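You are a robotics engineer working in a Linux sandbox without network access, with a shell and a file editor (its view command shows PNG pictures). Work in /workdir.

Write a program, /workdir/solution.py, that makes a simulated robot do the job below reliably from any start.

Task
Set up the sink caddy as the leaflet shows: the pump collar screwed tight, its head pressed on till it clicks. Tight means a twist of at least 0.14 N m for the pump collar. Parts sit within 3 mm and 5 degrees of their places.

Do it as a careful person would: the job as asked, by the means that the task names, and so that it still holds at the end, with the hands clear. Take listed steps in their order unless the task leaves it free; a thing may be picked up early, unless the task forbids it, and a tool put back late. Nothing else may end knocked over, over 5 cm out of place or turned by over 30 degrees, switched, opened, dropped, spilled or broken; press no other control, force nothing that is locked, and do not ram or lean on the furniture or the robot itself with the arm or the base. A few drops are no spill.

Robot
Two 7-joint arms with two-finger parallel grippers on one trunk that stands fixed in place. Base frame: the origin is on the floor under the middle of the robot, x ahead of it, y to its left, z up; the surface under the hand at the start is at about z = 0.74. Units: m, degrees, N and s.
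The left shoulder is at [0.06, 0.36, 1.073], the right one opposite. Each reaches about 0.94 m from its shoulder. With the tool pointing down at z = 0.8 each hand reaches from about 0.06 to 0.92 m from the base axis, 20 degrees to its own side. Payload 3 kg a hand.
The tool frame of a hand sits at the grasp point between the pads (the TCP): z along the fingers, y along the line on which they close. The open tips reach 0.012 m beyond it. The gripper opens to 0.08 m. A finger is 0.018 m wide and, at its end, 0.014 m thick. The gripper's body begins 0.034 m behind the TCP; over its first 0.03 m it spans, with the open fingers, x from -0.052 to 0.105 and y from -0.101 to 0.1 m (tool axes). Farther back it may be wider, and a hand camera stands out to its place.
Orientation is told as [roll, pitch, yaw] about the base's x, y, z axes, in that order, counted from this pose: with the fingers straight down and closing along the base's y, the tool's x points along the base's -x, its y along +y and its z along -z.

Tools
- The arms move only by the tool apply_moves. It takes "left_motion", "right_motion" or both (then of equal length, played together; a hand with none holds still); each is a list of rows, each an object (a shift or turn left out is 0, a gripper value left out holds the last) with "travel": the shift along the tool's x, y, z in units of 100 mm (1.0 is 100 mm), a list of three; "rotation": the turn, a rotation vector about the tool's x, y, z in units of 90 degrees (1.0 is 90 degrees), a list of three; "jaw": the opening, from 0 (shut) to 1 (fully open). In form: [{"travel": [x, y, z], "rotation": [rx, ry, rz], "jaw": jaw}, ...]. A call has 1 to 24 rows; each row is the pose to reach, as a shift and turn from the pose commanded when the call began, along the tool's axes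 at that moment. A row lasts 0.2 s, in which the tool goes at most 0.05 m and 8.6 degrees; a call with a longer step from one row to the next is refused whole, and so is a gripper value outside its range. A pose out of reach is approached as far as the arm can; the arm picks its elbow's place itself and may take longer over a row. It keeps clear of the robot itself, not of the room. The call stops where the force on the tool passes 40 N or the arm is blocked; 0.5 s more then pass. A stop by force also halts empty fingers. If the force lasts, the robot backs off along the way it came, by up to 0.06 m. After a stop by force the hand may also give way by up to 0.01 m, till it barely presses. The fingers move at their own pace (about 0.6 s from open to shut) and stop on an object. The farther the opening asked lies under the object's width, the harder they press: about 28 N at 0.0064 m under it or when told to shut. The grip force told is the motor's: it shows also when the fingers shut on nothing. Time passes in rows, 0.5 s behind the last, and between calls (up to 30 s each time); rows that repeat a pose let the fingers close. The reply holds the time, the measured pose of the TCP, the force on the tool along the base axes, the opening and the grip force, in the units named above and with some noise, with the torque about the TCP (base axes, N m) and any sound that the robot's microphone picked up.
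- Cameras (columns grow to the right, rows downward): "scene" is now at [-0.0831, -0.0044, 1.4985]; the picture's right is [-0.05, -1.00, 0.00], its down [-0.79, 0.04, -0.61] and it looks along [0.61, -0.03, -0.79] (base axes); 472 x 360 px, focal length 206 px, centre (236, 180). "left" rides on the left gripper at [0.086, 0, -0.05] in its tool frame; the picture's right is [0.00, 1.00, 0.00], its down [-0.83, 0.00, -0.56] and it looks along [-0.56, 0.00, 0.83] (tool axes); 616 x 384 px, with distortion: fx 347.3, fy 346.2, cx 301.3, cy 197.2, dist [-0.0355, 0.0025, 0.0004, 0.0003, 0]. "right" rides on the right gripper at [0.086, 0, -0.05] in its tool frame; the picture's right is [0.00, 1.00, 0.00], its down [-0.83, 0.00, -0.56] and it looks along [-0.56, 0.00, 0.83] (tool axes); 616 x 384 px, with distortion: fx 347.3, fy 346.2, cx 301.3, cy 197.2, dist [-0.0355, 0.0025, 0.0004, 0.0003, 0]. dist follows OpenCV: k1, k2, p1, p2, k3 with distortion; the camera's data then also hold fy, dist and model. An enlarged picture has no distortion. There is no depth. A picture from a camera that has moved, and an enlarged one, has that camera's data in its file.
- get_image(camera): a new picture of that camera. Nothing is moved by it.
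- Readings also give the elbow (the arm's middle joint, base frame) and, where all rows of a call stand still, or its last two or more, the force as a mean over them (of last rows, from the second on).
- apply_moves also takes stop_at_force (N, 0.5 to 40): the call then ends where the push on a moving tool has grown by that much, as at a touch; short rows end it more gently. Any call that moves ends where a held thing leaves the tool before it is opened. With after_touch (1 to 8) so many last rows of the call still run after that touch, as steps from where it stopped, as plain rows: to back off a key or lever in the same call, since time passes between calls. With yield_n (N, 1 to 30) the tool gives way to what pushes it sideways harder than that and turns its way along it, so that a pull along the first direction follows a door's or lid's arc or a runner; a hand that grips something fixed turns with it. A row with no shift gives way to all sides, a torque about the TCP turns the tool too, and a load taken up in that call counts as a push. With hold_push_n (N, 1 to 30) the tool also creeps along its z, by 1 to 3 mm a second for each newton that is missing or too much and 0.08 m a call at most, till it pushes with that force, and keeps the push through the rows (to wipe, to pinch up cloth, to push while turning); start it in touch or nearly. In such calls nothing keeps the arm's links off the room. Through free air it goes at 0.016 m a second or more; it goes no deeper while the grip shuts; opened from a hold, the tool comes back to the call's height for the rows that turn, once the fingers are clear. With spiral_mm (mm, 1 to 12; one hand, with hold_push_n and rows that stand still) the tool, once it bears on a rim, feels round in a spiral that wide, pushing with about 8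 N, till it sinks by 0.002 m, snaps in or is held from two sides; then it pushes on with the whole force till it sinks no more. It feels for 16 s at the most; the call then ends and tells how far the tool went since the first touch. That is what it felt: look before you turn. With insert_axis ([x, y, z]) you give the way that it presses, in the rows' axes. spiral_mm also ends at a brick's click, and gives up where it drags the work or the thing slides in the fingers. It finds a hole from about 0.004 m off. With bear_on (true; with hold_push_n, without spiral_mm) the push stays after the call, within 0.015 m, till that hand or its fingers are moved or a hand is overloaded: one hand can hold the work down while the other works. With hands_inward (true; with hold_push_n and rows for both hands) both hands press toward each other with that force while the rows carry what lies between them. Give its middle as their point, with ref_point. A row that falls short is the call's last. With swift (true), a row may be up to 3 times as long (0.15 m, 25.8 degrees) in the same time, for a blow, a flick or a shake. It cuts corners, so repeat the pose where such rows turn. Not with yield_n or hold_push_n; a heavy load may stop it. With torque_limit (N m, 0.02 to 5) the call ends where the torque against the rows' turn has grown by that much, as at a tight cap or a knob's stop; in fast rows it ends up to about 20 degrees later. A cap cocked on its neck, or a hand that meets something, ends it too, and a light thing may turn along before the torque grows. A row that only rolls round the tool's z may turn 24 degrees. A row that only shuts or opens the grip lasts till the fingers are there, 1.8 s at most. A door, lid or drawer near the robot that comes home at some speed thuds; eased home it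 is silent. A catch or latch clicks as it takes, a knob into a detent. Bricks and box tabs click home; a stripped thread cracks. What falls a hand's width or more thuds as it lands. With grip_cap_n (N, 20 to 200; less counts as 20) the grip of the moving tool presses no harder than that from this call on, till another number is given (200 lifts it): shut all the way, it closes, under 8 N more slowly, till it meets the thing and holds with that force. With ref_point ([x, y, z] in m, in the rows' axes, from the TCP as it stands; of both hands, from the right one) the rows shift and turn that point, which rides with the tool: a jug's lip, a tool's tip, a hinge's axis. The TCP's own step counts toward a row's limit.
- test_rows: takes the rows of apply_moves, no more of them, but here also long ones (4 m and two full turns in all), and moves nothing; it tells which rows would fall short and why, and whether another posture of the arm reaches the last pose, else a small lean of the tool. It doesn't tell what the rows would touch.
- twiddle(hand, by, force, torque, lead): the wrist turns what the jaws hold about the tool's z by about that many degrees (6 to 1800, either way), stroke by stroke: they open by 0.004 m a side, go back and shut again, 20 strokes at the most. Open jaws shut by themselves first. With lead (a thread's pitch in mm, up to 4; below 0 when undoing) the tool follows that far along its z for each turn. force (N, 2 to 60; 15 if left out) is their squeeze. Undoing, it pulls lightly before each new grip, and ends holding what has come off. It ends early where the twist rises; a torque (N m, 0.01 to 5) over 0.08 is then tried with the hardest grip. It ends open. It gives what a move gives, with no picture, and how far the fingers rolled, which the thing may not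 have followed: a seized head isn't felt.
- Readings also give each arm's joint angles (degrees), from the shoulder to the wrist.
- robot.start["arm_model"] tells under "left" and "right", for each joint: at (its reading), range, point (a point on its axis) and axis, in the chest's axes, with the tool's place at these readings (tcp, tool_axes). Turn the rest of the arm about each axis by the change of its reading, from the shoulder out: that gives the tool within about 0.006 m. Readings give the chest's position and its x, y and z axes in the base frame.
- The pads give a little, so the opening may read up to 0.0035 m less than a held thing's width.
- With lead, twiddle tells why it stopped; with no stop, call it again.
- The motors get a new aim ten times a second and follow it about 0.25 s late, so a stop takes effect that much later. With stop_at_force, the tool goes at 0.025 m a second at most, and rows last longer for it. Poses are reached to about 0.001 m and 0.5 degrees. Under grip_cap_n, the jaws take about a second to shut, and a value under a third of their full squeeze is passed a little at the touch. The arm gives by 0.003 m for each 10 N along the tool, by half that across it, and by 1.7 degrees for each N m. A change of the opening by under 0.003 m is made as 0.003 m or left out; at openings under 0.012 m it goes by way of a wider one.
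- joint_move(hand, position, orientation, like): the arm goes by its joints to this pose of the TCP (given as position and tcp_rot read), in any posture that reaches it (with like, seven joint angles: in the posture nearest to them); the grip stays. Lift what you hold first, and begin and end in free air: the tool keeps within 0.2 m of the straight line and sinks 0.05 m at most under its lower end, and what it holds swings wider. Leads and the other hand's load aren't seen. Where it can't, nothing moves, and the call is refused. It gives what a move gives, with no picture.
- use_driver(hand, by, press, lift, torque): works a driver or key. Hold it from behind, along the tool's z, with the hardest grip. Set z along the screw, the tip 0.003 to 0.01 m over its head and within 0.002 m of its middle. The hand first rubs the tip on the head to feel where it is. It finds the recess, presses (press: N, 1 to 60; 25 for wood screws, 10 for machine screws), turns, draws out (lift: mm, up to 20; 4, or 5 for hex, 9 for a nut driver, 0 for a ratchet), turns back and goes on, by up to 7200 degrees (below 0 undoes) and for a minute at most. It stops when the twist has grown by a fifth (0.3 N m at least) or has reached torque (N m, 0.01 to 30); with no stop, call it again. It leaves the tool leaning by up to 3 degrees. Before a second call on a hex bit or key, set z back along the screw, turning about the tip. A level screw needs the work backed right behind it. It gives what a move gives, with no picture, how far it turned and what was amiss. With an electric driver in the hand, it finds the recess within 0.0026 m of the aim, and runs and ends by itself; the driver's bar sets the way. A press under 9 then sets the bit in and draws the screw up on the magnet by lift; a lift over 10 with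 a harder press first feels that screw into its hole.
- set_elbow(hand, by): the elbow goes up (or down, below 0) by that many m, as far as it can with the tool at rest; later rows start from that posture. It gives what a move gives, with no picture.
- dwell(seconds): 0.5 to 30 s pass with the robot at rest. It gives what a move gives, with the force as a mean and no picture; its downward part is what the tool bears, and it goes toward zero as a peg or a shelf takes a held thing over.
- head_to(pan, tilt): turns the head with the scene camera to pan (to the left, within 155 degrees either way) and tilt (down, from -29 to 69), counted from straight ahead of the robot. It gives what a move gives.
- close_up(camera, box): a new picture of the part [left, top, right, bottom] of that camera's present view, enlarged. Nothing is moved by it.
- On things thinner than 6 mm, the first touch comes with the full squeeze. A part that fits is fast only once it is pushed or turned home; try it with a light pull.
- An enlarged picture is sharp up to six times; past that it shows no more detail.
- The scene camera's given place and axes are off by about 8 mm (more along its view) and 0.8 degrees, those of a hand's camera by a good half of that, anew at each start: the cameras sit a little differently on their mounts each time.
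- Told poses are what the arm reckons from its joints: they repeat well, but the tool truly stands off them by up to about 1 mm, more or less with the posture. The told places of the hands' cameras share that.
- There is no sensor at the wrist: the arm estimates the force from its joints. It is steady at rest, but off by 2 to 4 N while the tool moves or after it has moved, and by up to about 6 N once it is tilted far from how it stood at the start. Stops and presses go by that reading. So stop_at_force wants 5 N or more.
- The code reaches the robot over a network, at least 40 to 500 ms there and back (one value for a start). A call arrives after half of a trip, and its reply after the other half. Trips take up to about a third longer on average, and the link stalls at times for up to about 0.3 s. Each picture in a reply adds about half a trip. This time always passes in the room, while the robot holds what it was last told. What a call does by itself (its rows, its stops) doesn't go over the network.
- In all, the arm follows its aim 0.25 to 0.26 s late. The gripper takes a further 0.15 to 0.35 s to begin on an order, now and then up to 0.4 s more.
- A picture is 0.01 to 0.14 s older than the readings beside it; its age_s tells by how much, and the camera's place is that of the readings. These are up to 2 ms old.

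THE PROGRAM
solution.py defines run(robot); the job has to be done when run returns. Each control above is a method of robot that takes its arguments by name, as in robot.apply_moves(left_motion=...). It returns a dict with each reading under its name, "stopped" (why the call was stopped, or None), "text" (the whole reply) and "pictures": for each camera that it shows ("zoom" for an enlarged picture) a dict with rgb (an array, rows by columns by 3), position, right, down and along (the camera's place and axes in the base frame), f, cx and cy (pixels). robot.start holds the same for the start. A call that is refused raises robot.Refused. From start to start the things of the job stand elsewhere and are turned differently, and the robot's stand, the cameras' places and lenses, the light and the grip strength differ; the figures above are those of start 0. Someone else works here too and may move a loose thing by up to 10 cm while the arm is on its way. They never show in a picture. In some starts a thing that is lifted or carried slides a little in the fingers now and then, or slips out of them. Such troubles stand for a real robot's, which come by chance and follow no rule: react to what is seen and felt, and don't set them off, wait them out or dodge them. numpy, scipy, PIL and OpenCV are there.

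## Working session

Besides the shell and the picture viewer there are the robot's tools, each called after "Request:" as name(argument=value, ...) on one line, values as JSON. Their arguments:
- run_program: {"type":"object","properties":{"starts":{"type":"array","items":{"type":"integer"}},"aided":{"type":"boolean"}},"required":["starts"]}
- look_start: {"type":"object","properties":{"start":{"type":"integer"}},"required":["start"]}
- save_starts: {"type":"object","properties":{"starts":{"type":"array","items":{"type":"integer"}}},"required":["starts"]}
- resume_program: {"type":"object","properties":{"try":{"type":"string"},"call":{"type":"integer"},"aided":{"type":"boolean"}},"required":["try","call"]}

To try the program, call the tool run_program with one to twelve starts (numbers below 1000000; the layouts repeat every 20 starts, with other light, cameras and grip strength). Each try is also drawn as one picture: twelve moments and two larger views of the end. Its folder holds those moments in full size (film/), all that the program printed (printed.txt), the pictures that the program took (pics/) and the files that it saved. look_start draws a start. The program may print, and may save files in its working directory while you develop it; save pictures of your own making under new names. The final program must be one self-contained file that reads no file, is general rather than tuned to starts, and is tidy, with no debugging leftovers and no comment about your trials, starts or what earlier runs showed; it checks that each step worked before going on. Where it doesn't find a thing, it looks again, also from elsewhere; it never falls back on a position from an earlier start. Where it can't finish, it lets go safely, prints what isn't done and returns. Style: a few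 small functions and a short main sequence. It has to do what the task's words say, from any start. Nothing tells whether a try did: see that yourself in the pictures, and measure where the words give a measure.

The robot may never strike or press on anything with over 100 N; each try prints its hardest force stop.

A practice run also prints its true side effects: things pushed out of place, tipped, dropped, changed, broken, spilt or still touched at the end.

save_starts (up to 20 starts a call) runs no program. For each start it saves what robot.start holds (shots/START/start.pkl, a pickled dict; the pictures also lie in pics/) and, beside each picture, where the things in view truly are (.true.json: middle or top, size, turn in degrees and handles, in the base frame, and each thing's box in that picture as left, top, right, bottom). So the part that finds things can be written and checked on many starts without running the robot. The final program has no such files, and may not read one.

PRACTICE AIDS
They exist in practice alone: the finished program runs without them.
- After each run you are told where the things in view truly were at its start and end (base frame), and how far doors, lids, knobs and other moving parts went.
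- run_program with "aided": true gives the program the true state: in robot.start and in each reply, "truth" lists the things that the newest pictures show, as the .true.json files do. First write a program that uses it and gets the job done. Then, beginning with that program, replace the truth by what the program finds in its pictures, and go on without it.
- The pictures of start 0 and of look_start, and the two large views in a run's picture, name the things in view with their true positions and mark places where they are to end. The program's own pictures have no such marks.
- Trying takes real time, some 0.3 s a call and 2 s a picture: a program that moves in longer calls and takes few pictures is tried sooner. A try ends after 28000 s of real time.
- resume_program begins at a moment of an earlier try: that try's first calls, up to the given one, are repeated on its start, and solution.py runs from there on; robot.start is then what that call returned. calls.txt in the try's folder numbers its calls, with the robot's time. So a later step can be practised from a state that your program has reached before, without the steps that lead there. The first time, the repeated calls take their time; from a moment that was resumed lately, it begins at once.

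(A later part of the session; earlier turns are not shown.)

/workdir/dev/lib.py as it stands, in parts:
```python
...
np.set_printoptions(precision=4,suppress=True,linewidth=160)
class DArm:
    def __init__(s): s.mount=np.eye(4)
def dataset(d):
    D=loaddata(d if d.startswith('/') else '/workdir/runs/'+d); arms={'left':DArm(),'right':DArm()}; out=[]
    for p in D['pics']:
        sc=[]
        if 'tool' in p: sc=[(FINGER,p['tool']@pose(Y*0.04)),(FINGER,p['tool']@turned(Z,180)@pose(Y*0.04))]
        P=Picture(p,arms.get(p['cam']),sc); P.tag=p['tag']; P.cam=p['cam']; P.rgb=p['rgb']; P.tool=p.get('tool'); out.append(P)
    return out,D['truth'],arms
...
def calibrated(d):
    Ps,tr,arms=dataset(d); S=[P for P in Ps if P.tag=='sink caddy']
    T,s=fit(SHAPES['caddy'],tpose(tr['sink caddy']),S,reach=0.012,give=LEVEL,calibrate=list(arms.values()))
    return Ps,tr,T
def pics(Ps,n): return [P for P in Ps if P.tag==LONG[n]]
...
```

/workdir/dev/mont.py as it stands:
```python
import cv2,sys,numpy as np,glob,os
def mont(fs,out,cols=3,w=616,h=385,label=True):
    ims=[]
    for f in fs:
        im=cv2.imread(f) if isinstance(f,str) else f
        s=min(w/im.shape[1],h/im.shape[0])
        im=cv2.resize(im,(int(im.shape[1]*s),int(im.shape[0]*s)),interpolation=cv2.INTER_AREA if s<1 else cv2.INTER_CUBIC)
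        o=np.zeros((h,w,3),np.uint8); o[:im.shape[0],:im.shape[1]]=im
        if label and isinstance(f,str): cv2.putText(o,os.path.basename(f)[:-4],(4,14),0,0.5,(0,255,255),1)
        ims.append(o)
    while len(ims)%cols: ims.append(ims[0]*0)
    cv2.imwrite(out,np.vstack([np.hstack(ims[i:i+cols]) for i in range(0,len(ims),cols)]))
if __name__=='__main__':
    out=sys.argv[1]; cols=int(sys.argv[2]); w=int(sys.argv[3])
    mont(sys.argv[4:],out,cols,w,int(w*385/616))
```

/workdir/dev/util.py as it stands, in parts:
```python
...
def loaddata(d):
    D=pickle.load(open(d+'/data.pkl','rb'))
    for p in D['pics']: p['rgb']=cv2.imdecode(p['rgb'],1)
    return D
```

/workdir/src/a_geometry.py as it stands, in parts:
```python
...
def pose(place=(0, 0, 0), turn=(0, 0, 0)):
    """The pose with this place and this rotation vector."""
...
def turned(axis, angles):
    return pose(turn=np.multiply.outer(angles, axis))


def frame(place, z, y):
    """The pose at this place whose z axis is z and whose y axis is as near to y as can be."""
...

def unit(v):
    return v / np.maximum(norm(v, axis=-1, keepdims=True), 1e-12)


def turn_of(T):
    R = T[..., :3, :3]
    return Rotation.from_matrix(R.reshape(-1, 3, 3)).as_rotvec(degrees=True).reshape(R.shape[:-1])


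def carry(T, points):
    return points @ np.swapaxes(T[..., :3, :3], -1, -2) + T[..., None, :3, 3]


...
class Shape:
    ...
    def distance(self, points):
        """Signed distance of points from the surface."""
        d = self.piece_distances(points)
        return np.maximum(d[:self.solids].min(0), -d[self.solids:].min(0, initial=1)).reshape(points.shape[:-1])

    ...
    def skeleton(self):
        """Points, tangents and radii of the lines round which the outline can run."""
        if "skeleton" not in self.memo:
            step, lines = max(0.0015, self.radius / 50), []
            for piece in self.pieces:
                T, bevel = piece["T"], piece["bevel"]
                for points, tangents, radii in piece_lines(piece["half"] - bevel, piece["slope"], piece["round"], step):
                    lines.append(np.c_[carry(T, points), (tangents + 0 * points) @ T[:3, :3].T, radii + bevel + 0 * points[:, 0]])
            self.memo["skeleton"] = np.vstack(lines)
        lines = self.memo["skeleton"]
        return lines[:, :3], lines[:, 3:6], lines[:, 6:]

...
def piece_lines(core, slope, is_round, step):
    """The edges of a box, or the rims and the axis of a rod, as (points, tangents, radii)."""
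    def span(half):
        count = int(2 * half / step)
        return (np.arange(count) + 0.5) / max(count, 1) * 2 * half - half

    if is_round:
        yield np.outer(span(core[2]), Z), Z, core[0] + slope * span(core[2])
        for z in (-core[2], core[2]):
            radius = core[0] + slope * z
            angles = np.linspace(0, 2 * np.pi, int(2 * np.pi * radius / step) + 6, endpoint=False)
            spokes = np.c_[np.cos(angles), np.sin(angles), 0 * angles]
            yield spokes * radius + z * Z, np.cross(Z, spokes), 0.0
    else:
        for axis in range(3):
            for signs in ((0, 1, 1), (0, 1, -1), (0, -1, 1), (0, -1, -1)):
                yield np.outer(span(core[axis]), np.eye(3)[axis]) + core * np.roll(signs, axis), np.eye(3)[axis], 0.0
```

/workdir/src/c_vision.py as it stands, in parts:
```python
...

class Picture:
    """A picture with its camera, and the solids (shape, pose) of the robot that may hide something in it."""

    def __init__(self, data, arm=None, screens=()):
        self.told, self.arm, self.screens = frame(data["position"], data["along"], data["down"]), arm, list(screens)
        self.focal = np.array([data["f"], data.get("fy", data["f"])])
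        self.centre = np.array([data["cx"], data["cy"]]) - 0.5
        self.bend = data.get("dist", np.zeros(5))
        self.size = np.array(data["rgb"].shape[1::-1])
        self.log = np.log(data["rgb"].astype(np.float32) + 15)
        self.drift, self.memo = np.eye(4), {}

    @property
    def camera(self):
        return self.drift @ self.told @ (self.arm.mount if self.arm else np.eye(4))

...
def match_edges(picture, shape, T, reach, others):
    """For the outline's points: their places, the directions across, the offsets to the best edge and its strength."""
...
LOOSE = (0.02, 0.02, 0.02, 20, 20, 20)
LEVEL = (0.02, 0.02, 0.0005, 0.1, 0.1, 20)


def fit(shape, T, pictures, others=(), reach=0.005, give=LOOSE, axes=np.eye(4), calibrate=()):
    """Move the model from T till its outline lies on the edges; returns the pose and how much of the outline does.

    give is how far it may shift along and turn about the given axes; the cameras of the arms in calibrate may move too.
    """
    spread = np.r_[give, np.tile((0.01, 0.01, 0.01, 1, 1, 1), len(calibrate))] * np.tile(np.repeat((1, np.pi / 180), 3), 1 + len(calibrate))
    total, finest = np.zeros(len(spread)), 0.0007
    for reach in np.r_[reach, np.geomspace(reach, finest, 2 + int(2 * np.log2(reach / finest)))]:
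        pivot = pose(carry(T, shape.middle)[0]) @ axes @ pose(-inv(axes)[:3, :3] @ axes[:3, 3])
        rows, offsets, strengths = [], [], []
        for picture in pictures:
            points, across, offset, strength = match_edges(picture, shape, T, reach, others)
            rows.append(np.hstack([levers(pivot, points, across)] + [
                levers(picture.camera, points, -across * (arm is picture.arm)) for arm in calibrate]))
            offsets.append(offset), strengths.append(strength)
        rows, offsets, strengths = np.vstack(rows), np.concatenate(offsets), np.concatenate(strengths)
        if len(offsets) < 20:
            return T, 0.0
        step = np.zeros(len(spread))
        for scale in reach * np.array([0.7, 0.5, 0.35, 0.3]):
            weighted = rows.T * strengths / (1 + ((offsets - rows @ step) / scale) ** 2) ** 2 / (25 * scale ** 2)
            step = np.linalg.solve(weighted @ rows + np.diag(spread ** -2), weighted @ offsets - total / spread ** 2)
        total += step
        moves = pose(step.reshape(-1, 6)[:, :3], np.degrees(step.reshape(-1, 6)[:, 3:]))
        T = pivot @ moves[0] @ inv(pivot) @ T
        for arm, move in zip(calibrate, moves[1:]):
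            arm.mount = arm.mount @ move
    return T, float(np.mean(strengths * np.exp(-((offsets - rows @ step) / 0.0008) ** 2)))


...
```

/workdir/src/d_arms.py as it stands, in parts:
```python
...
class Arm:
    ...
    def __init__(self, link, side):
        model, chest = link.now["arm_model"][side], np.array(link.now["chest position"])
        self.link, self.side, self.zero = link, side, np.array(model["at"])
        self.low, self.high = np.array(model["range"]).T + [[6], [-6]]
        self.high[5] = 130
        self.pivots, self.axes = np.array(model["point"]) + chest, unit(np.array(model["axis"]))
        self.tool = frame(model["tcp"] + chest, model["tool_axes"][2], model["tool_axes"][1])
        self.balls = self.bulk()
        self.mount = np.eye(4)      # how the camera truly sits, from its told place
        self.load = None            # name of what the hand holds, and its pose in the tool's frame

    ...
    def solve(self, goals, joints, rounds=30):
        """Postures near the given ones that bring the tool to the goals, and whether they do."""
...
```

View /workdir/dev/m.png

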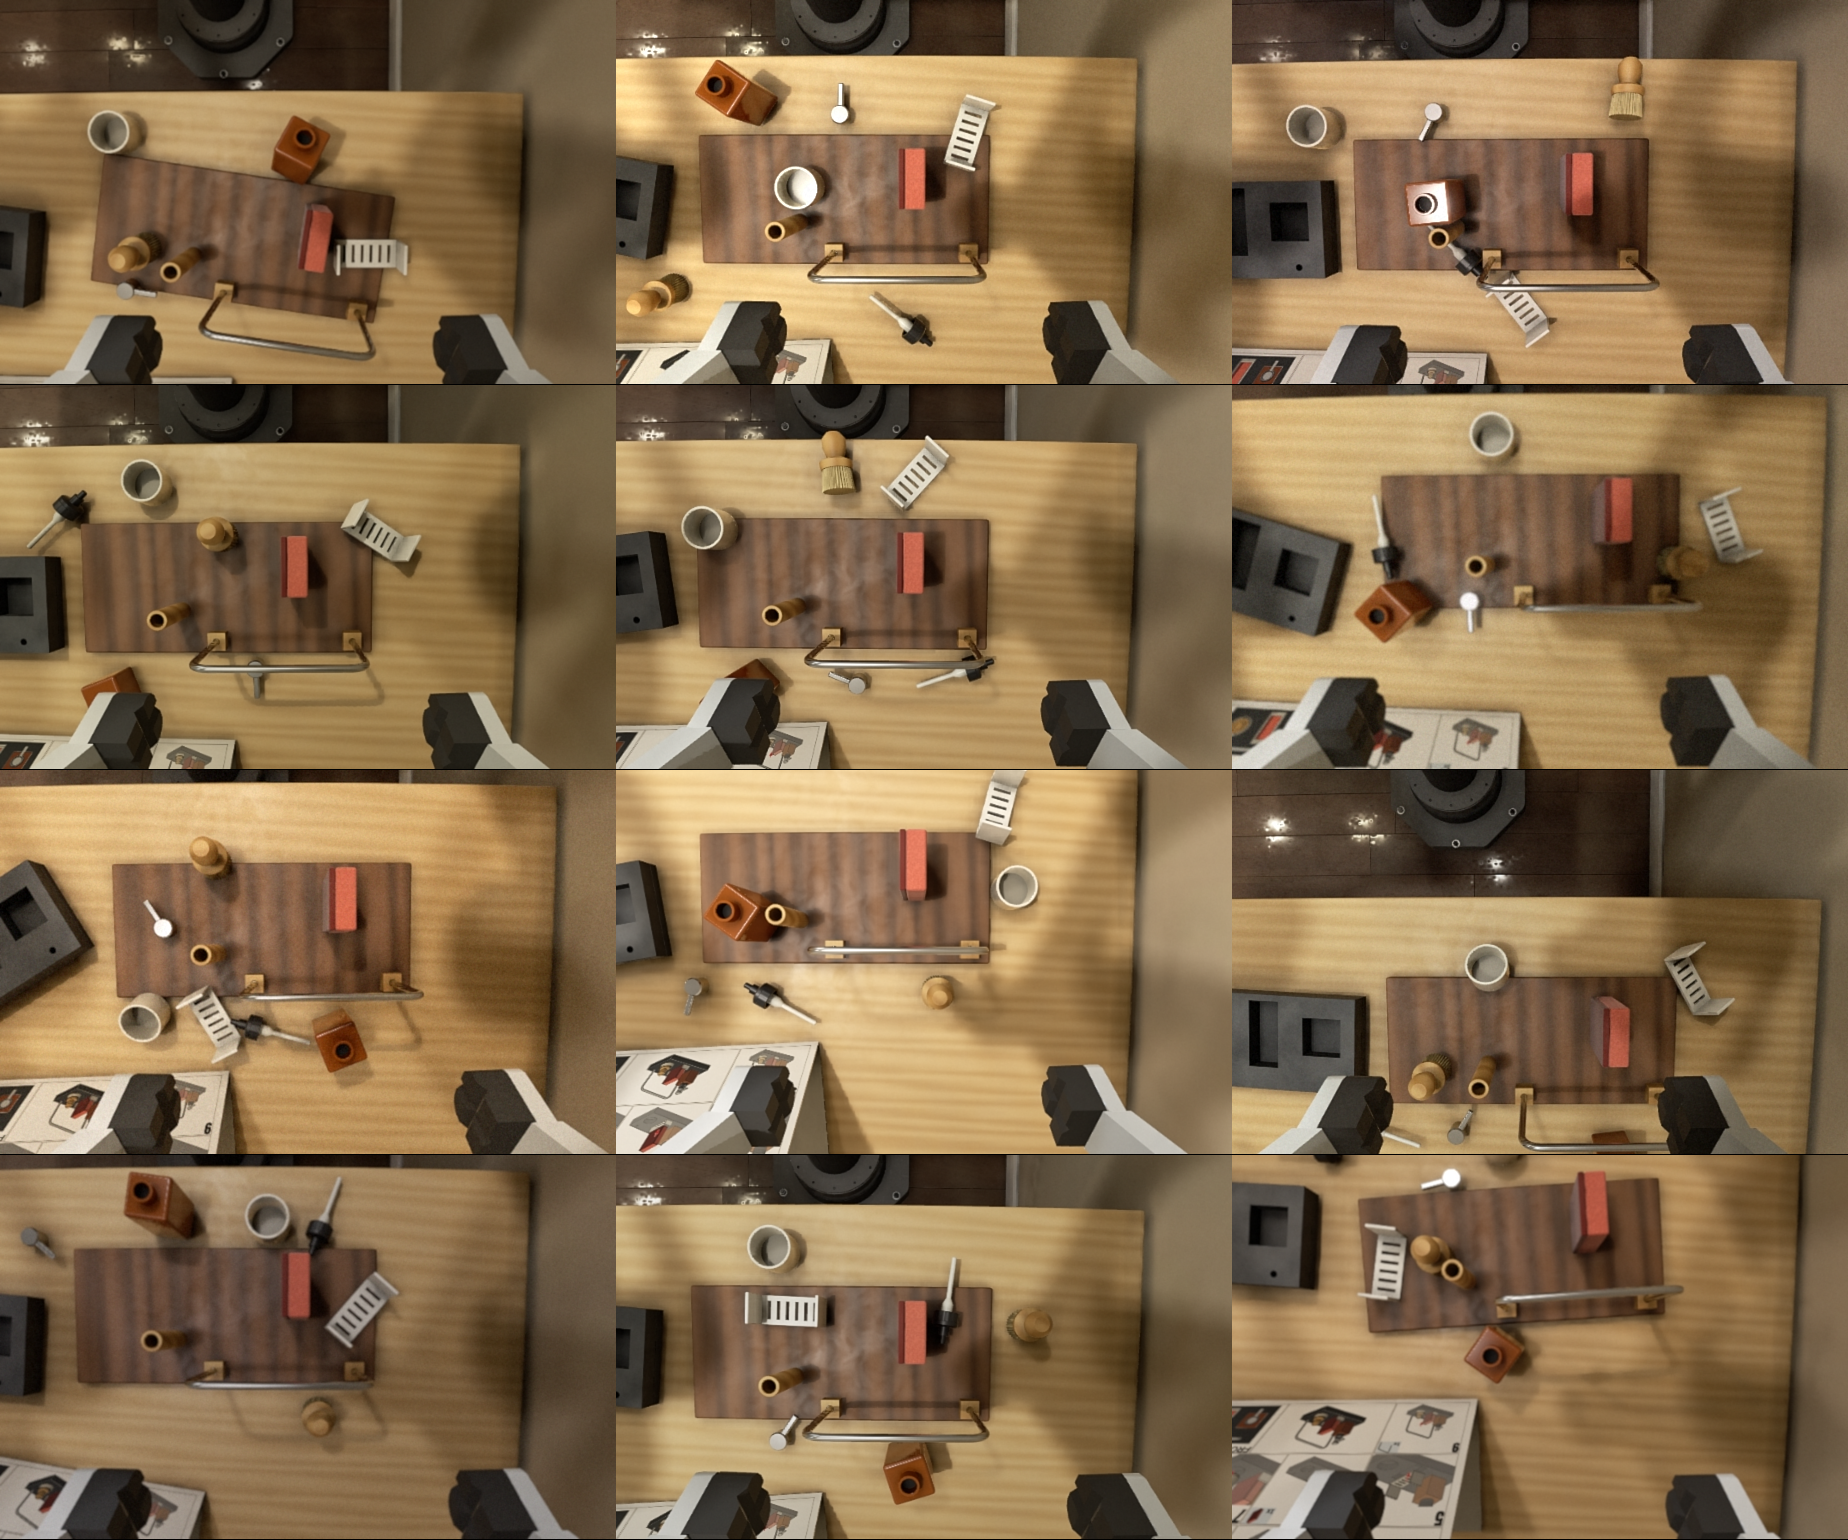

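Request:
run_program(starts=[15,16,17,18,19,0,10,13], aided=true)

```text
start 15: the program ran to its end; ended at 83 s after 61 calls; force stops 0; side effects: none; picture: runs/010_start15/film.png
truly, at the start (base frame, m): sink caddy middle [0.547, -0.164, 0.757], turned -94.0 degrees; cloth rail middle [0.605, 0.28, 0.822], turned 0.0 degrees; drip grid middle [0.67, 0.333, 0.761], turned 90.0 degrees; pink scourer middle [0.505, 0.295, 0.797], turned -90.0 degrees; brush cup middle [0.653, 0.028, 0.759], turned 18.0 degrees; palm brush middle [0.519, 0.352, 0.79], turned -96.0 degrees; amber bottle middle [0.477, 0.12, 0.801], turned 2.0 degrees; pump collar middle [0.459, 0.502, 0.757], turned -63.0 degrees; pump head middle [0.668, 0.177, 0.751], turned 83.0 degrees; caddy parts board middle [0.535, 0.2, 0.789], turned -90.0 degrees; caddy leaflet middle [0.845, -0.05, 0.873], turned -100.0 degrees
truly, at the end (base frame, m): sink caddy middle [0.547, -0.164, 0.757], turned -94.0 degrees; cloth rail middle [0.605, 0.28, 0.822], turned 0.0 degrees; drip grid middle [0.67, 0.333, 0.761], turned 90.0 degrees; pink scourer middle [0.505, 0.295, 0.797], turned -90.0 degrees; brush cup middle [0.653, 0.028, 0.759], turned 18.0 degrees; palm brush middle [0.519, 0.352, 0.79], turned -96.0 degrees; amber bottle middle [0.477, 0.12, 0.801], turned 2.0 degrees; pump collar middle [0.459, 0.502, 0.757], turned -63.0 degrees; pump head middle [0.668, 0.177, 0.751], turned 83.0 degrees; caddy leaflet middle [0.845, -0.05, 0.873], turned -100.0 degrees

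start 16: the program ran to its end; ended at 41 s after 68 calls; force stops 0; side effects: none; picture: runs/010_start16/film.png
truly, at the start (base frame, m): sink caddy middle [0.527, -0.215, 0.757], turned -80.0 degrees; cloth rail middle [0.555, 0.23, 0.822], turned 0.0 degrees; drip grid middle [0.605, 0.221, 0.761], turned 5.0 degrees; pink scourer middle [0.455, 0.245, 0.797], turned -90.0 degrees; brush cup middle [0.411, 0.166, 0.771], turned -64.0 degrees; palm brush middle [0.351, 0.245, 0.778], turned -17.0 degrees; amber bottle middle [0.602, 0.066, 0.796], turned -40.0 degrees; pump collar middle [0.349, 0.005, 0.756], turned -144.0 degrees; pump head middle [0.404, -0.122, 0.751], turned 16.0 degrees; caddy parts board middle [0.485, 0.15, 0.789], turned -90.0 degrees; caddy leaflet middle [0.798, -0.094, 0.873], turned -89.0 degrees
truly, at the end (base frame, m): sink caddy middle [0.527, -0.215, 0.757], turned -80.0 degrees; cloth rail middle [0.555, 0.23, 0.822], turned 0.0 degrees; drip grid middle [0.605, 0.221, 0.761], turned 5.0 degrees; pink scourer middle [0.455, 0.245, 0.797], turned -90.0 degrees; brush cup middle [0.411, 0.166, 0.771], turned -64.0 degrees; palm brush middle [0.351, 0.245, 0.778], turned -17.0 degrees; amber bottle middle [0.602, 0.066, 0.796], turned -40.0 degrees; pump collar middle [0.349, 0.005, 0.756], turned -144.0 degrees; pump head middle [0.404, -0.122, 0.751], turned 16.0 degrees; caddy leaflet middle [0.798, -0.094, 0.873], turned -89.0 degrees

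start 17: the program ran to its end; ended at 58 s after 66 calls; force stops 0; side effects: none; picture: runs/010_start17/film.png
truly, at the start (base frame, m): sink caddy middle [0.606, -0.237, 0.757], turned -87.0 degrees; cloth rail middle [0.658, 0.244, 0.822], turned -3.0 degrees; drip grid middle [0.591, 0.396, 0.768], turned -148.0 degrees; pink scourer middle [0.559, 0.264, 0.797], turned -93.0 degrees; brush cup middle [0.497, 0.166, 0.771], turned -102.0 degrees; palm brush middle [0.493, 0.404, 0.778], turned -160.0 degrees; amber bottle middle [0.554, 0.083, 0.801], turned 100.0 degrees; pump collar middle [0.743, 0.108, 0.756], turned 104.0 degrees; pump head middle [0.744, 0.251, 0.751], turned 38.0 degrees; caddy parts board middle [0.584, 0.168, 0.789], turned -93.0 degrees
truly, at the end (base frame, m): sink caddy middle [0.606, -0.237, 0.757], turned -87.0 degrees; cloth rail middle [0.658, 0.244, 0.822], turned -3.0 degrees; pink scourer middle [0.559, 0.264, 0.797], turned -93.0 degrees; brush cup middle [0.497, 0.166, 0.771], turned -102.0 degrees; palm brush middle [0.493, 0.404, 0.778], turned -160.0 degrees; amber bottle middle [0.554, 0.083, 0.801], turned 100.0 degrees; pump collar middle [0.743, 0.108, 0.756], turned 104.0 degrees; caddy leaflet middle [0.908, -0.094, 0.873], turned -84.0 degrees

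start 18: the program ran to its end; ended at 57 s after 66 calls; force stops 0; side effects: none; picture: runs/010_start18/film.png
truly, at the start (base frame, m): sink caddy middle [0.621, -0.229, 0.757], turned -87.0 degrees; cloth rail middle [0.655, 0.23, 0.822], turned 0.0 degrees; drip grid middle [0.482, 0.363, 0.767], turned -29.0 degrees; pink scourer middle [0.555, 0.245, 0.797], turned -90.0 degrees; brush cup middle [0.468, -0.056, 0.765], turned -25.0 degrees; palm brush middle [0.72, 0.305, 0.778], turned 154.0 degrees; amber bottle middle [0.738, -0.038, 0.789], turned 1.0 degrees; pump collar middle [0.548, 0.008, 0.767], turned 134.0 degrees; pump head middle [0.715, 0.162, 0.751], turned -100.0 degrees; caddy parts board middle [0.585, 0.15, 0.789], turned -90.0 degrees; caddy leaflet middle [0.914, -0.108, 0.873], turned -90.0 degrees
truly, at the end (base frame, m): sink caddy middle [0.621, -0.229, 0.757], turned -87.0 degrees; cloth rail middle [0.655, 0.23, 0.822], turned 0.0 degrees; drip grid middle [0.482, 0.363, 0.767], turned -29.0 degrees; pink scourer middle [0.555, 0.245, 0.797], turned -90.0 degrees; brush cup middle [0.468, -0.056, 0.765], turned -25.0 degrees; palm brush middle [0.72, 0.305, 0.778], turned 154.0 degrees; amber bottle middle [0.738, -0.038, 0.789], turned 1.0 degrees; pump collar middle [0.548, 0.008, 0.767], turned 134.0 degrees; pump head middle [0.715, 0.162, 0.751], turned -100.0 degrees; caddy leaflet middle [0.914, -0.108, 0.873], turned -90.0 degrees

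start 19: the program ran to its end; ended at 71 s after 71 calls; force stops 0; side effects: none; picture: runs/010_start19/film.png
truly, at the start (base frame, m): sink caddy middle [0.628, -0.176, 0.757], turned -81.0 degrees; cloth rail middle [0.705, 0.28, 0.822], turned 0.0 degrees; drip grid middle [0.529, 0.422, 0.761], turned -28.0 degrees; pink scourer middle [0.605, 0.295, 0.797], turned -90.0 degrees; brush cup middle [0.503, 0.201, 0.759], turned 95.0 degrees; palm brush middle [0.792, 0.098, 0.762], turned -84.0 degrees; amber bottle middle [0.78, 0.333, 0.789], turned 100.0 degrees; pump collar middle [0.777, -0.04, 0.756], turned -38.0 degrees; pump head middle [0.554, 0.066, 0.763], turned 153.0 degrees; caddy parts board middle [0.635, 0.2, 0.789], turned -90.0 degrees; caddy leaflet middle [0.959, -0.009, 0.873], turned -95.0 degrees
truly, at the end (base frame, m): sink caddy middle [0.628, -0.176, 0.757], turned -81.0 degrees; cloth rail middle [0.705, 0.28, 0.822], turned 0.0 degrees; drip grid middle [0.529, 0.422, 0.761], turned -28.0 degrees; pink scourer middle [0.605, 0.295, 0.797], turned -90.0 degrees; brush cup middle [0.503, 0.201, 0.759], turned 95.0 degrees; palm brush middle [0.792, 0.098, 0.762], turned -84.0 degrees; amber bottle middle [0.78, 0.333, 0.789], turned 100.0 degrees; pump collar middle [0.777, -0.04, 0.756], turned -38.0 degrees; pump head middle [0.554, 0.066, 0.763], turned 153.0 degrees

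start 0: the program ran to its end; ended at 57 s after 64 calls; force stops 0; side effects: none; picture: runs/010_start0/film.png
truly, at the start (base frame, m): sink caddy middle [0.568, -0.198, 0.757], turned -83.0 degrees; cloth rail middle [0.605, 0.23, 0.822], turned 0.0 degrees; drip grid middle [0.387, 0.215, 0.761], turned -160.0 degrees; pink scourer middle [0.505, 0.245, 0.797], turned -90.0 degrees; brush cup middle [0.418, 0.068, 0.759], turned 46.0 degrees; palm brush middle [0.654, 0.26, 0.778], turned -122.0 degrees; amber bottle middle [0.515, 0.048, 0.801], turned 81.0 degrees; pump collar middle [0.705, 0.049, 0.756], turned 158.0 degrees; pump head middle [0.46, -0.072, 0.752], turned -1.0 degrees; caddy parts board middle [0.535, 0.15, 0.789], turned -90.0 degrees; caddy leaflet middle [0.842, -0.09, 0.873], turned -83.0 degrees
truly, at the end (base frame, m): sink caddy middle [0.568, -0.198, 0.757], turned -83.0 degrees; cloth rail middle [0.605, 0.23, 0.822], turned 0.0 degrees; drip grid middle [0.387, 0.215, 0.761], turned -160.0 degrees; pink scourer middle [0.505, 0.245, 0.797], turned -90.0 degrees; brush cup middle [0.418, 0.068, 0.759], turned 46.0 degrees; palm brush middle [0.654, 0.26, 0.778], turned -122.0 degrees; amber bottle middle [0.515, 0.048, 0.801], turned 81.0 degrees; pump collar middle [0.705, 0.049, 0.756], turned 158.0 degrees; pump head middle [0.46, -0.072, 0.752], turned -1.0 degrees; caddy leaflet middle [0.842, -0.09, 0.873], turned -83.0 degrees; caddy parts board middle [0.535, 0.15, 0.789], turned -90.0 degrees

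start 10: the program ran to its end; ended at 78 s after 66 calls; force stops 0; side effects: none; picture: runs/010_start10/film.png
truly, at the start (base frame, m): sink caddy middle [0.564, -0.109, 0.757], turned -92.0 degrees; cloth rail middle [0.605, 0.33, 0.822], turned 0.0 degrees; drip grid middle [0.393, 0.281, 0.761], turned -74.0 degrees; pink scourer middle [0.505, 0.345, 0.797], turned -90.0 degrees; brush cup middle [0.517, 0.413, 0.771], turned -138.0 degrees; palm brush middle [0.45, -0.005, 0.778], turned 5.0 degrees; amber bottle middle [0.69, 0.037, 0.766], turned -31.0 degrees; pump collar middle [0.657, 0.2, 0.756], turned 71.0 degrees; pump head middle [0.427, 0.094, 0.751], turned -161.0 degrees; caddy parts board middle [0.535, 0.25, 0.789], turned -90.0 degrees; caddy leaflet middle [0.846, 0.011, 0.873], turned -95.0 degrees
truly, at the end (base frame, m): sink caddy middle [0.564, -0.109, 0.757], turned -92.0 degrees; cloth rail middle [0.605, 0.33, 0.822], turned 0.0 degrees; drip grid middle [0.393, 0.281, 0.761], turned -74.0 degrees; pink scourer middle [0.505, 0.345, 0.797], turned -90.0 degrees; brush cup middle [0.517, 0.413, 0.771], turned -138.0 degrees; palm brush middle [0.45, -0.005, 0.778], turned 5.0 degrees; amber bottle middle [0.69, 0.037, 0.766], turned -31.0 degrees; pump collar middle [0.657, 0.2, 0.756], turned 71.0 degrees; pump head middle [0.427, 0.094, 0.751], turned -161.0 degrees; caddy leaflet middle [0.846, 0.011, 0.873], turned -95.0 degrees

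start 13: the program ran to its end; ended at 70 s after 65 calls; force stops 0; side effects: none; picture: runs/010_start13/film.png
truly, at the start (base frame, m): sink caddy middle [0.633, -0.174, 0.757], turned -89.0 degrees; cloth rail middle [0.655, 0.28, 0.822], turned 0.0 degrees; drip grid middle [0.574, 0.168, 0.773], turned -86.0 degrees; pink scourer middle [0.555, 0.295, 0.797], turned -90.0 degrees; brush cup middle [0.588, 0.446, 0.759], turned 64.0 degrees; palm brush middle [0.452, 0.093, 0.778], turned 170.0 degrees; amber bottle middle [0.399, 0.2, 0.765], turned 74.0 degrees; pump collar middle [0.479, -0.085, 0.756], turned -11.0 degrees; pump head middle [0.468, 0.27, 0.751], turned -23.0 degrees; caddy parts board middle [0.585, 0.2, 0.789], turned -90.0 degrees; caddy leaflet middle [0.889, -0.008, 0.873], turned -94.0 degrees
truly, at the end (base frame, m): sink caddy middle [0.633, -0.174, 0.757], turned -89.0 degrees; cloth rail middle [0.655, 0.28, 0.822], turned 0.0 degrees; drip grid middle [0.574, 0.168, 0.773], turned -86.0 degrees; pink scourer middle [0.555, 0.295, 0.797], turned -90.0 degrees; brush cup middle [0.588, 0.446, 0.759], turned 64.0 degrees; palm brush middle [0.452, 0.093, 0.778], turned 170.0 degrees; amber bottle middle [0.399, 0.2, 0.765], turned 74.0 degrees; pump collar middle [0.479, -0.085, 0.756], turned -11.0 degrees; pump head middle [0.468, 0.27, 0.751], turned -23.0 degrees; caddy leaflet middle [0.889, -0.008, 0.873], turned -94.0 degrees
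```

```bash
cd /workdir && python3 - <<'E'
import re
s=open('src/c_vision.py').read()
s=s.replace('''class Picture:
    """A picture with its camera, and the solids (shape, pose) of the robot that may hide something in it."""

    def __init__(self, data, arm=None, screens=()):
        self.told, self.arm, self.screens = frame(data["position"], data["along"], data["down"]), arm, list(screens)
''','''class Slack:
    """A small unknown shift and turn, with the size to be expected of it."""

    def __init__(self, *spread):
        self.spread, self.offset, self.T = np.array(spread, float), np.zeros(6), np.eye(4)

    def add(self, step):
        self.offset = self.offset + step
        self.T = pose(self.offset[:3], self.offset[3:])


class Picture:
    """A picture with its camera, and the solids (shape, pose) of the robot that may hide something in it.

    The camera stands off its told place by its mount's error, and by a drift that differs with the arm's posture.
    """

    def __init__(self, data, mount, drift, screens=()):
        self.told = frame(data["position"], data["along"], data["down"])
        self.mount, self.drift, self.screens, self.memo = mount, drift, list(screens), {}
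''')
s=s.replace('''        self.drift, self.memo = np.eye(4), {}
''','')
s=s.replace('return self.drift @ self.told @ (self.arm.mount if self.arm else np.eye(4))','return self.told @ self.mount.T @ self.drift.T')
i=s.index('def fit(')
s=s[:i]+'''def fit(shape, T, pictures, others=(), reach=0.005, give=LOOSE, axes=np.eye(4), free=None):
    """Move the model from T till its outline lies on the edges; returns the pose and how much of the outline does.

    give is how far it may shift along and turn about the given axes.  The slacks in free (if not given, the drifts of
    the pictures) are fitted too.
    """
    own = Slack(*give)
    slacks = [own] + list(dict.fromkeys([p.drift for p in pictures] if free is None else free))
    spread, finest = np.concatenate([slack.spread for slack in slacks]), 0.0007
    for reach in np.r_[reach, np.geomspace(reach, finest, 2 + int(2 * np.log2(reach / finest)))]:
        pivot = frame(carry(T, shape.middle)[0], axes[:3, 2], axes[:3, 1])
        rows, offsets, strengths = [], [], []
        for picture in pictures:
            points, across, offset, strength = match_edges(picture, shape, T, reach, others)
            of_camera = levers(picture.camera, points, -across)
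            rows.append(np.hstack([levers(pivot, points, across)] + [
                of_camera * (slack in (picture.mount, picture.drift)) for slack in slacks[1:]]))
            offsets.append(offset), strengths.append(strength)
        rows, offsets, strengths = np.vstack(rows), np.concatenate(offsets), np.concatenate(strengths)
        if len(offsets) < 20:
            return T, 0.0
        step, pull = np.zeros(len(spread)), np.concatenate([slack.offset for slack in slacks]) / spread ** 2
        for scale in reach * np.array([0.7, 0.5, 0.35, 0.3]):
            weighted = rows.T * strengths / (1 + ((offsets - rows @ step) / scale) ** 2) ** 2 / (25 * scale ** 2)
            step = np.linalg.solve(weighted @ rows + np.diag(spread ** -2), weighted @ offsets - pull)
        T = pivot @ pose(step[:3], step[3:6]) @ inv(pivot) @ T
        for slack, part in zip(slacks, step.reshape(-1, 6)):
            slack.add(part)
    return T, float(np.mean(strengths * np.exp(-((offsets - rows @ step) / 0.0008) ** 2)))


def levers(axes, points, directions):
    """How far points move along the directions for each shift along and turn about the axes."""
    directions = directions @ axes[:3, :3]
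    return np.c_[directions, np.radians(np.cross(carry(inv(axes), points), directions))]
'''
s=s.replace('''LEVEL = (0.02, 0.02, 0.0005, 0.1, 0.1, 20)
''','''LEVEL = (0.02, 0.02, 0.0005, 0.1, 0.1, 20)
MOUNT = (0.01, 0.01, 0.01, 1, 1, 1)
DRIFT = (0.0007, 0.0007, 0.0005, 0.03, 0.03, 0.05)
''')
open('src/c_vision.py','w').write(s)
s=open('src/a_geometry.py').read()
s=s.replace('''            self.memo["skeleton"] = np.vstack(lines)
''','''            lines = np.vstack(lines)
            ring = carry(frame(lines[:, :3], lines[:, 3:6], (0.3, 0.8, 0.5)), carry(turned(Z, np.arange(0, 360, 15)), X * 5e-4)[:, 0])
            inside = (self.distance(ring) < 0).mean(1)
            self.memo["skeleton"] = lines[(lines[:, 6] > 0) | (np.abs(inside - 0.5) > 0.07) & (np.abs(inside - 0.5) < 0.45)]
''')
open('src/a_geometry.py','w').write(s)
s=open('src/d_arms.py').read()
s=s.replace("self.mount = np.eye(4)      # how","self.mount = Slack(*MOUNT)  # how")
open('src/d_arms.py','w').write(s)
s=open('dev/lib.py').read()
s=s.replace('''class DArm:
    def __init__(s): s.mount=np.eye(4)
''','''def rundir(i): return sorted(glob.glob(f'/workdir/runs/009_start{i}')+glob.glob(f'/workdir/runs/010_start{i}'))[0]
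''')
s=s.replace("D=loaddata(d if d.startswith('/') else '/workdir/runs/'+d); arms={'left':DArm(),'right':DArm()}; out=[]","d=rundir(d) if isinstance(d,int) else d; D=loaddata(d if d.startswith('/') else '/workdir/runs/'+d); arms={k:Slack(*MOUNT) for k in('left','right','scene')}; out=[]")
s=s.replace("P=Picture(p,arms.get(p['cam']),sc);","P=Picture(p,arms[p['cam']],out[-1].drift if out and p['tag']!='wide' else Slack(*DRIFT),sc);")
s=s.replace("give=LEVEL,calibrate=list(arms.values()))","give=LEVEL,free=list(arms.values())+[P.drift for P in S])")
open('dev/lib.py','w').write(s)
E
cd dev; cat > t5.py <<'E'
from lib import *
for i in range(20):
    Ps,tr,T=calibrated(i); t=tr['sink caddy']
    print(i,(T[:2,3]-t['centre'][:2]).round(4),round(turn_of(T)[2]-t['yaw'],1),len(pics(Ps,'caddy')),[ (P.drift.offset[:3]*1000).round(1).tolist() for P in pics(Ps,'caddy')][:3], Ps[0].mount.offset.round(3))
E
time python3 t5.py
```

```text
0 [-0.0019 -0.0016] 0.8 6 [[0.0, -0.0, 0.0], [0.0, 0.0, 0.0], [0.0, 0.0, 0.0]] [ 0.002  0.001  0.001 -0.038  0.123 -0.002]
1 [ 0.0014 -0.0002] 0.8 6 [[0.0, 0.0, 0.0], [-0.0, -0.0, -0.0], [0.0, 0.0, 0.0]] [ 0.001 -0.001 -0.     0.071  0.018  0.038]
2 [ 0.0018 -0.0005] -1.1 6 [[-0.0, 0.0, 0.0], [0.0, 0.0, 0.0], [0.0, 0.0, 0.0]] [ 0.002  0.003  0.001 -0.202  0.119  0.037]
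3 [-0.0001  0.0003] 1.3 6 [[0.0, -0.0, 0.0], [-0.0, -0.0, -0.0], [0.0, 0.0, 0.0]] [-0.001 -0.002 -0.     0.082 -0.054 -0.029]
4 [-0.0005  0.0003] -0.1 6 [[-0.0, 0.0, -0.0], [0.0, 0.0, 0.0], [0.0, 0.0, 0.0]] [-0.003  0.002 -0.001 -0.076 -0.171 -0.056]
5 [0.0009 0.0004] -0.8 6 [[-0.0, 0.0, -0.0], [0.0, -0.0, -0.0], [0.0, 0.0, 0.0]] [ 0.    -0.001 -0.001  0.045  0.01   0.062]
6 [ 0.0036 -0.0018] -2.8 6 [[-0.0, -0.0, -0.0], [0.0, 0.0, 0.0], [0.0, 0.0, 0.0]] [-0.001 -0.003 -0.002  0.125 -0.027  0.048]
7 [ 0.0003 -0.0018] 0.1 6 [[-0.0, -0.0, -0.0], [0.0, 0.0, 0.0], [0.0, 0.0, 0.0]] [-0.002  0.002  0.    -0.129 -0.149  0.065]
8 [ 0.0007 -0.0016] -1.1 6 [[0.0, -0.0, -0.0], [-0.0, 0.0, 0.0], [0.0, 0.0, 0.0]] [-0.001 -0.001 -0.     0.046 -0.064 -0.027]
9 [0.001  0.0002] -0.2 6 [[-0.0, 0.0, -0.0], [0.0, -0.0, -0.0], [0.0, 0.0, 0.0]] [-0.001  0.001 -0.001 -0.06   0.029 -0.066]
10 [-0.0024  0.0025] 1.7 6 [[-0.0, -0.0, -0.0], [0.0, 0.0, 0.0], [0.0, 0.0, 0.0]] [ 0.001  0.001  0.001 -0.096 -0.011  0.022]
11 [-0.0008  0.0026] -2.0 6 [[-0.0, 0.0, -0.0], [-0.0, -0.0, -0.0], [0.0, 0.0, 0.0]] [-0.001 -0.001 -0.001  0.037 -0.06   0.006]
12 [-0.0046  0.0004] 0.8 6 [[0.0, 0.0, 0.0], [-0.0, 0.0, 0.0], [0.0, 0.0, 0.0]] [-0.     0.001  0.001 -0.063 -0.047  0.053]
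13 [ 0.0011 -0.    ] -0.7 6 [[-0.0, 0.0, 0.0], [0.0, 0.0, 0.0], [0.0, 0.0, 0.0]] [ 0.001  0.002  0.001 -0.132  0.072 -0.004]
14 [0.0007 0.0014] -0.4 5 [[-0.0, -0.0, -0.0], [-0.0, -0.0, -0.0], [0.0, 0.0, -0.0]] [-0.003 -0.001 -0.001  0.06  -0.191  0.024]
15 [0.0006 0.0018] -0.2 6 [[-0.0, -0.0, -0.0], [-0.0, 0.0, 0.0], [0.0, 0.0, 0.0]] [-0.004  0.    -0.001 -0.021 -0.221  0.015]
16 [0.0015 0.0007] 0.6 6 [[-0.0, 0.0, -0.0], [-0.0, -0.0, -0.0], [0.0, 0.0, 0.0]] [-0.005 -0.    -0.001  0.021 -0.259 -0.033]
17 [-0.0013 -0.0011] 0.0 6 [[-0.0, 0.0, 0.0], [0.0, -0.0, -0.0], [0.0, 0.0, 0.0]] [-0.     0.001 -0.    -0.03  -0.001  0.044]
18 [-0.0017 -0.0023] 2.1 6 [[0.0, -0.0, 0.0], [0.0, 0.0, 0.0], [0.0, 0.0, 0.0]] [ 0.003 -0.001  0.     0.042  0.169  0.049]
19 [ 0.0025 -0.0032] 0.4 6 [[0.0, -0.0, 0.0], [-0.0, 0.0, 0.0], [0.0, 0.0, 0.0]] [-0.001 -0.001  0.     0.051 -0.047 -0.047]
real	0m11.396s
user	0m10.723s
sys	0m0.741s
```

```bash
cd /workdir && python3 - <<'E'
s=open('src/a_geometry.py').read()
s=s.replace("carry(turned(Z, np.arange(0, 360, 15)), X * 5e-4)[:, 0])","circle(24) * 5e-4)")
s=s.replace('''def unit(v):''','''def circle(count):
    angles = (np.arange(count) + 0.5) * 2 * np.pi / count
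    return np.c_[np.cos(angles), np.sin(angles), 0 * angles]


def unit(v):''')
s=s.replace('''            angles = np.linspace(0, 2 * np.pi, int(2 * np.pi * radius / step) + 6, endpoint=False)
            spokes = np.c_[np.cos(angles), np.sin(angles), 0 * angles]
''','''            spokes = circle(int(2 * np.pi * radius / step) + 6)
''')
open('src/a_geometry.py','w').write(s)
E
cd dev; time python3 t5.py
```

```text
0 [-0.0002  0.    ] -0.4 6 [[0.2, -0.1, -0.2], [0.3, -0.0, 0.1], [-0.5, 0.1, 0.1]] [ 0.003 -0.003  0.006 -0.019 -0.037  0.13 ]
1 [ 0.0001 -0.0002] 0.5 6 [[0.2, -0.3, -0.1], [-0.0, 0.0, 0.0], [-0.2, 0.3, 0.0]] [ 0.    -0.003 -0.007 -0.309  0.399  0.095]
2 [0.0003 0.0007] -0.1 6 [[0.5, -0.4, -0.0], [-0.1, 0.3, 0.1], [-0.4, 0.1, -0.1]] [ 0.002  0.002  0.     0.153  0.12  -0.431]
3 [ 0.0005 -0.0002] 0.5 6 [[0.4, -0.1, 0.0], [-0.3, 0.2, 0.0], [-0.1, -0.1, -0.1]] [-0.     0.    -0.007  0.103  0.007 -0.055]
4 [-0.0003  0.0001] 0.1 6 [[0.1, -0.4, -0.2], [0.1, 0.4, -0.0], [-0.3, 0.0, 0.2]] [-0.003  0.001 -0.002 -0.089 -0.144 -0.16 ]
5 [ 0.0007 -0.0001] -0.2 6 [[0.5, -0.4, -0.1], [-0.0, 0.2, -0.0], [-0.5, 0.1, 0.1]] [-0.002 -0.006 -0.01   0.09  -0.187  0.48 ]
6 [-0.0003 -0.0004] 0.2 6 [[-0.1, -0.6, -0.2], [0.2, -0.1, -0.1], [-0.2, 0.7, 0.3]] [ 0.002 -0.004 -0.003  0.424 -0.604 -0.324]
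7 [-0.0002 -0.0002] -0.2 6 [[-0.0, 0.5, -0.1], [-0.1, -0.2, -0.2], [0.2, -0.2, 0.3]] [-0.001  0.002 -0.001 -0.136 -0.031  0.225]
8 [-0.0005 -0.0006] -0.2 6 [[0.0, 0.3, -0.0], [-0.2, -0.0, -0.0], [0.2, -0.3, 0.0]] [-0.002 -0.003  0.     0.109  0.126 -0.121]
9 [0.0003 0.0004] 0.0 6 [[0.1, -0.3, -0.1], [0.1, 0.3, 0.1], [-0.2, 0.0, 0.0]] [ 0.     0.002 -0.005 -0.008 -0.007 -0.489]
10 [0.     0.0002] 0.7 6 [[-0.5, -0.4, -0.2], [0.0, 0.1, 0.0], [0.4, 0.4, 0.1]] [-0.002  0.002  0.004  0.285 -0.05   0.342]
11 [-0.0001  0.0003] 0.0 6 [[-0.4, 0.1, -0.1], [-0.1, -0.2, 0.0], [0.5, 0.1, 0.0]] [-0.003  0.002 -0.012 -0.195 -0.191 -0.101]
12 [0.     0.0004] 0.1 6 [[1.6, 0.3, -0.0], [-0.6, 0.8, 0.1], [-1.0, -1.1, -0.1]] [-0.    -0.     0.006 -0.013 -0.608 -0.086]
13 [-0.0002  0.0002] -0.3 6 [[-0.4, -0.5, -0.1], [0.4, 0.0, 0.0], [0.1, 0.5, 0.1]] [ 0.001  0.     0.008 -0.218 -0.057  0.03 ]
14 [-0.0008 -0.0003] -0.1 5 [[-0.6, 0.1, 0.0], [0.6, -0.1, -0.0], [0.1, 0.2, 0.0]] [-0.001  0.    -0.009  0.137 -0.524  0.001]
15 [0.0008 0.0011] 0.0 6 [[0.1, 1.0, 0.2], [-0.6, -0.2, -0.1], [0.5, -0.8, -0.1]] [-0.004 -0.001 -0.006 -0.245 -0.171 -0.297]
16 [ 0.0002 -0.0004] 0.3 6 [[-0.3, 0.4, 0.1], [-0.1, -0.0, -0.1], [0.5, -0.4, 0.0]] [-0.     0.004 -0.01   0.082 -0.678 -0.408]
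17 [-0.0005 -0.0005] -0.0 6 [[0.4, 0.9, 0.0], [-0.6, -0.0, 0.0], [0.2, -0.9, -0.1]] [-0.002  0.004 -0.001  0.404  0.36  -0.06 ]
18 [-0.0008 -0.0009] -0.0 6 [[0.2, 0.0, -0.0], [0.0, 0.1, -0.1], [-0.2, -0.1, 0.1]] [ 0.005 -0.001 -0.009 -0.096  0.488 -0.361]
19 [0.0008 0.0009] 0.2 6 [[0.6, 0.3, 0.1], [-0.3, 0.4, 0.0], [-0.3, -0.7, -0.1]] [ 0.002 -0.001  0.011  0.073 -0.156 -0.665]
real	0m33.010s
user	0m58.401s
sys	0m1.372s
```

```bash
cd /workdir/dev && cat >> lib.py <<'E'
def cached(i):
    f=f'/workdir/dev/cache/cal{i}.pkl'
    Ps,tr,arms=dataset(i)
    if not os.path.exists(f):
        Ps,tr,T=calibrated(i); os.makedirs('/workdir/dev/cache',exist_ok=True)
        pickle.dump(([P.mount.offset for P in Ps],T),open(f,'wb')); Ps,tr,arms=dataset(i)
    off,T=pickle.load(open(f,'rb'))
    for P,o in zip(Ps,off): P.mount.add(o-P.mount.offset)
    return Ps,tr,T
E
export OPENBLAS_NUM_THREADS=1; cat > t5.py <<'E'
from lib import *
for i in range(20): cached(i)
ims=[]
for i,n in [(3,'brush'),(5,'brush'),(19,'brush'),(7,'brush'),(0,'head'),(7,'head'),(3,'scourer'),(8,'collar'),(4,'grid')]:
    Ps,tr,T=cached(i); pp=pics(Ps,n); ims.append(pp[len(pp)//2].rgb[:,:,::-1])
mont(ims,'m.png',3)
E
python3 t5.py
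```

```text
(no output)
```

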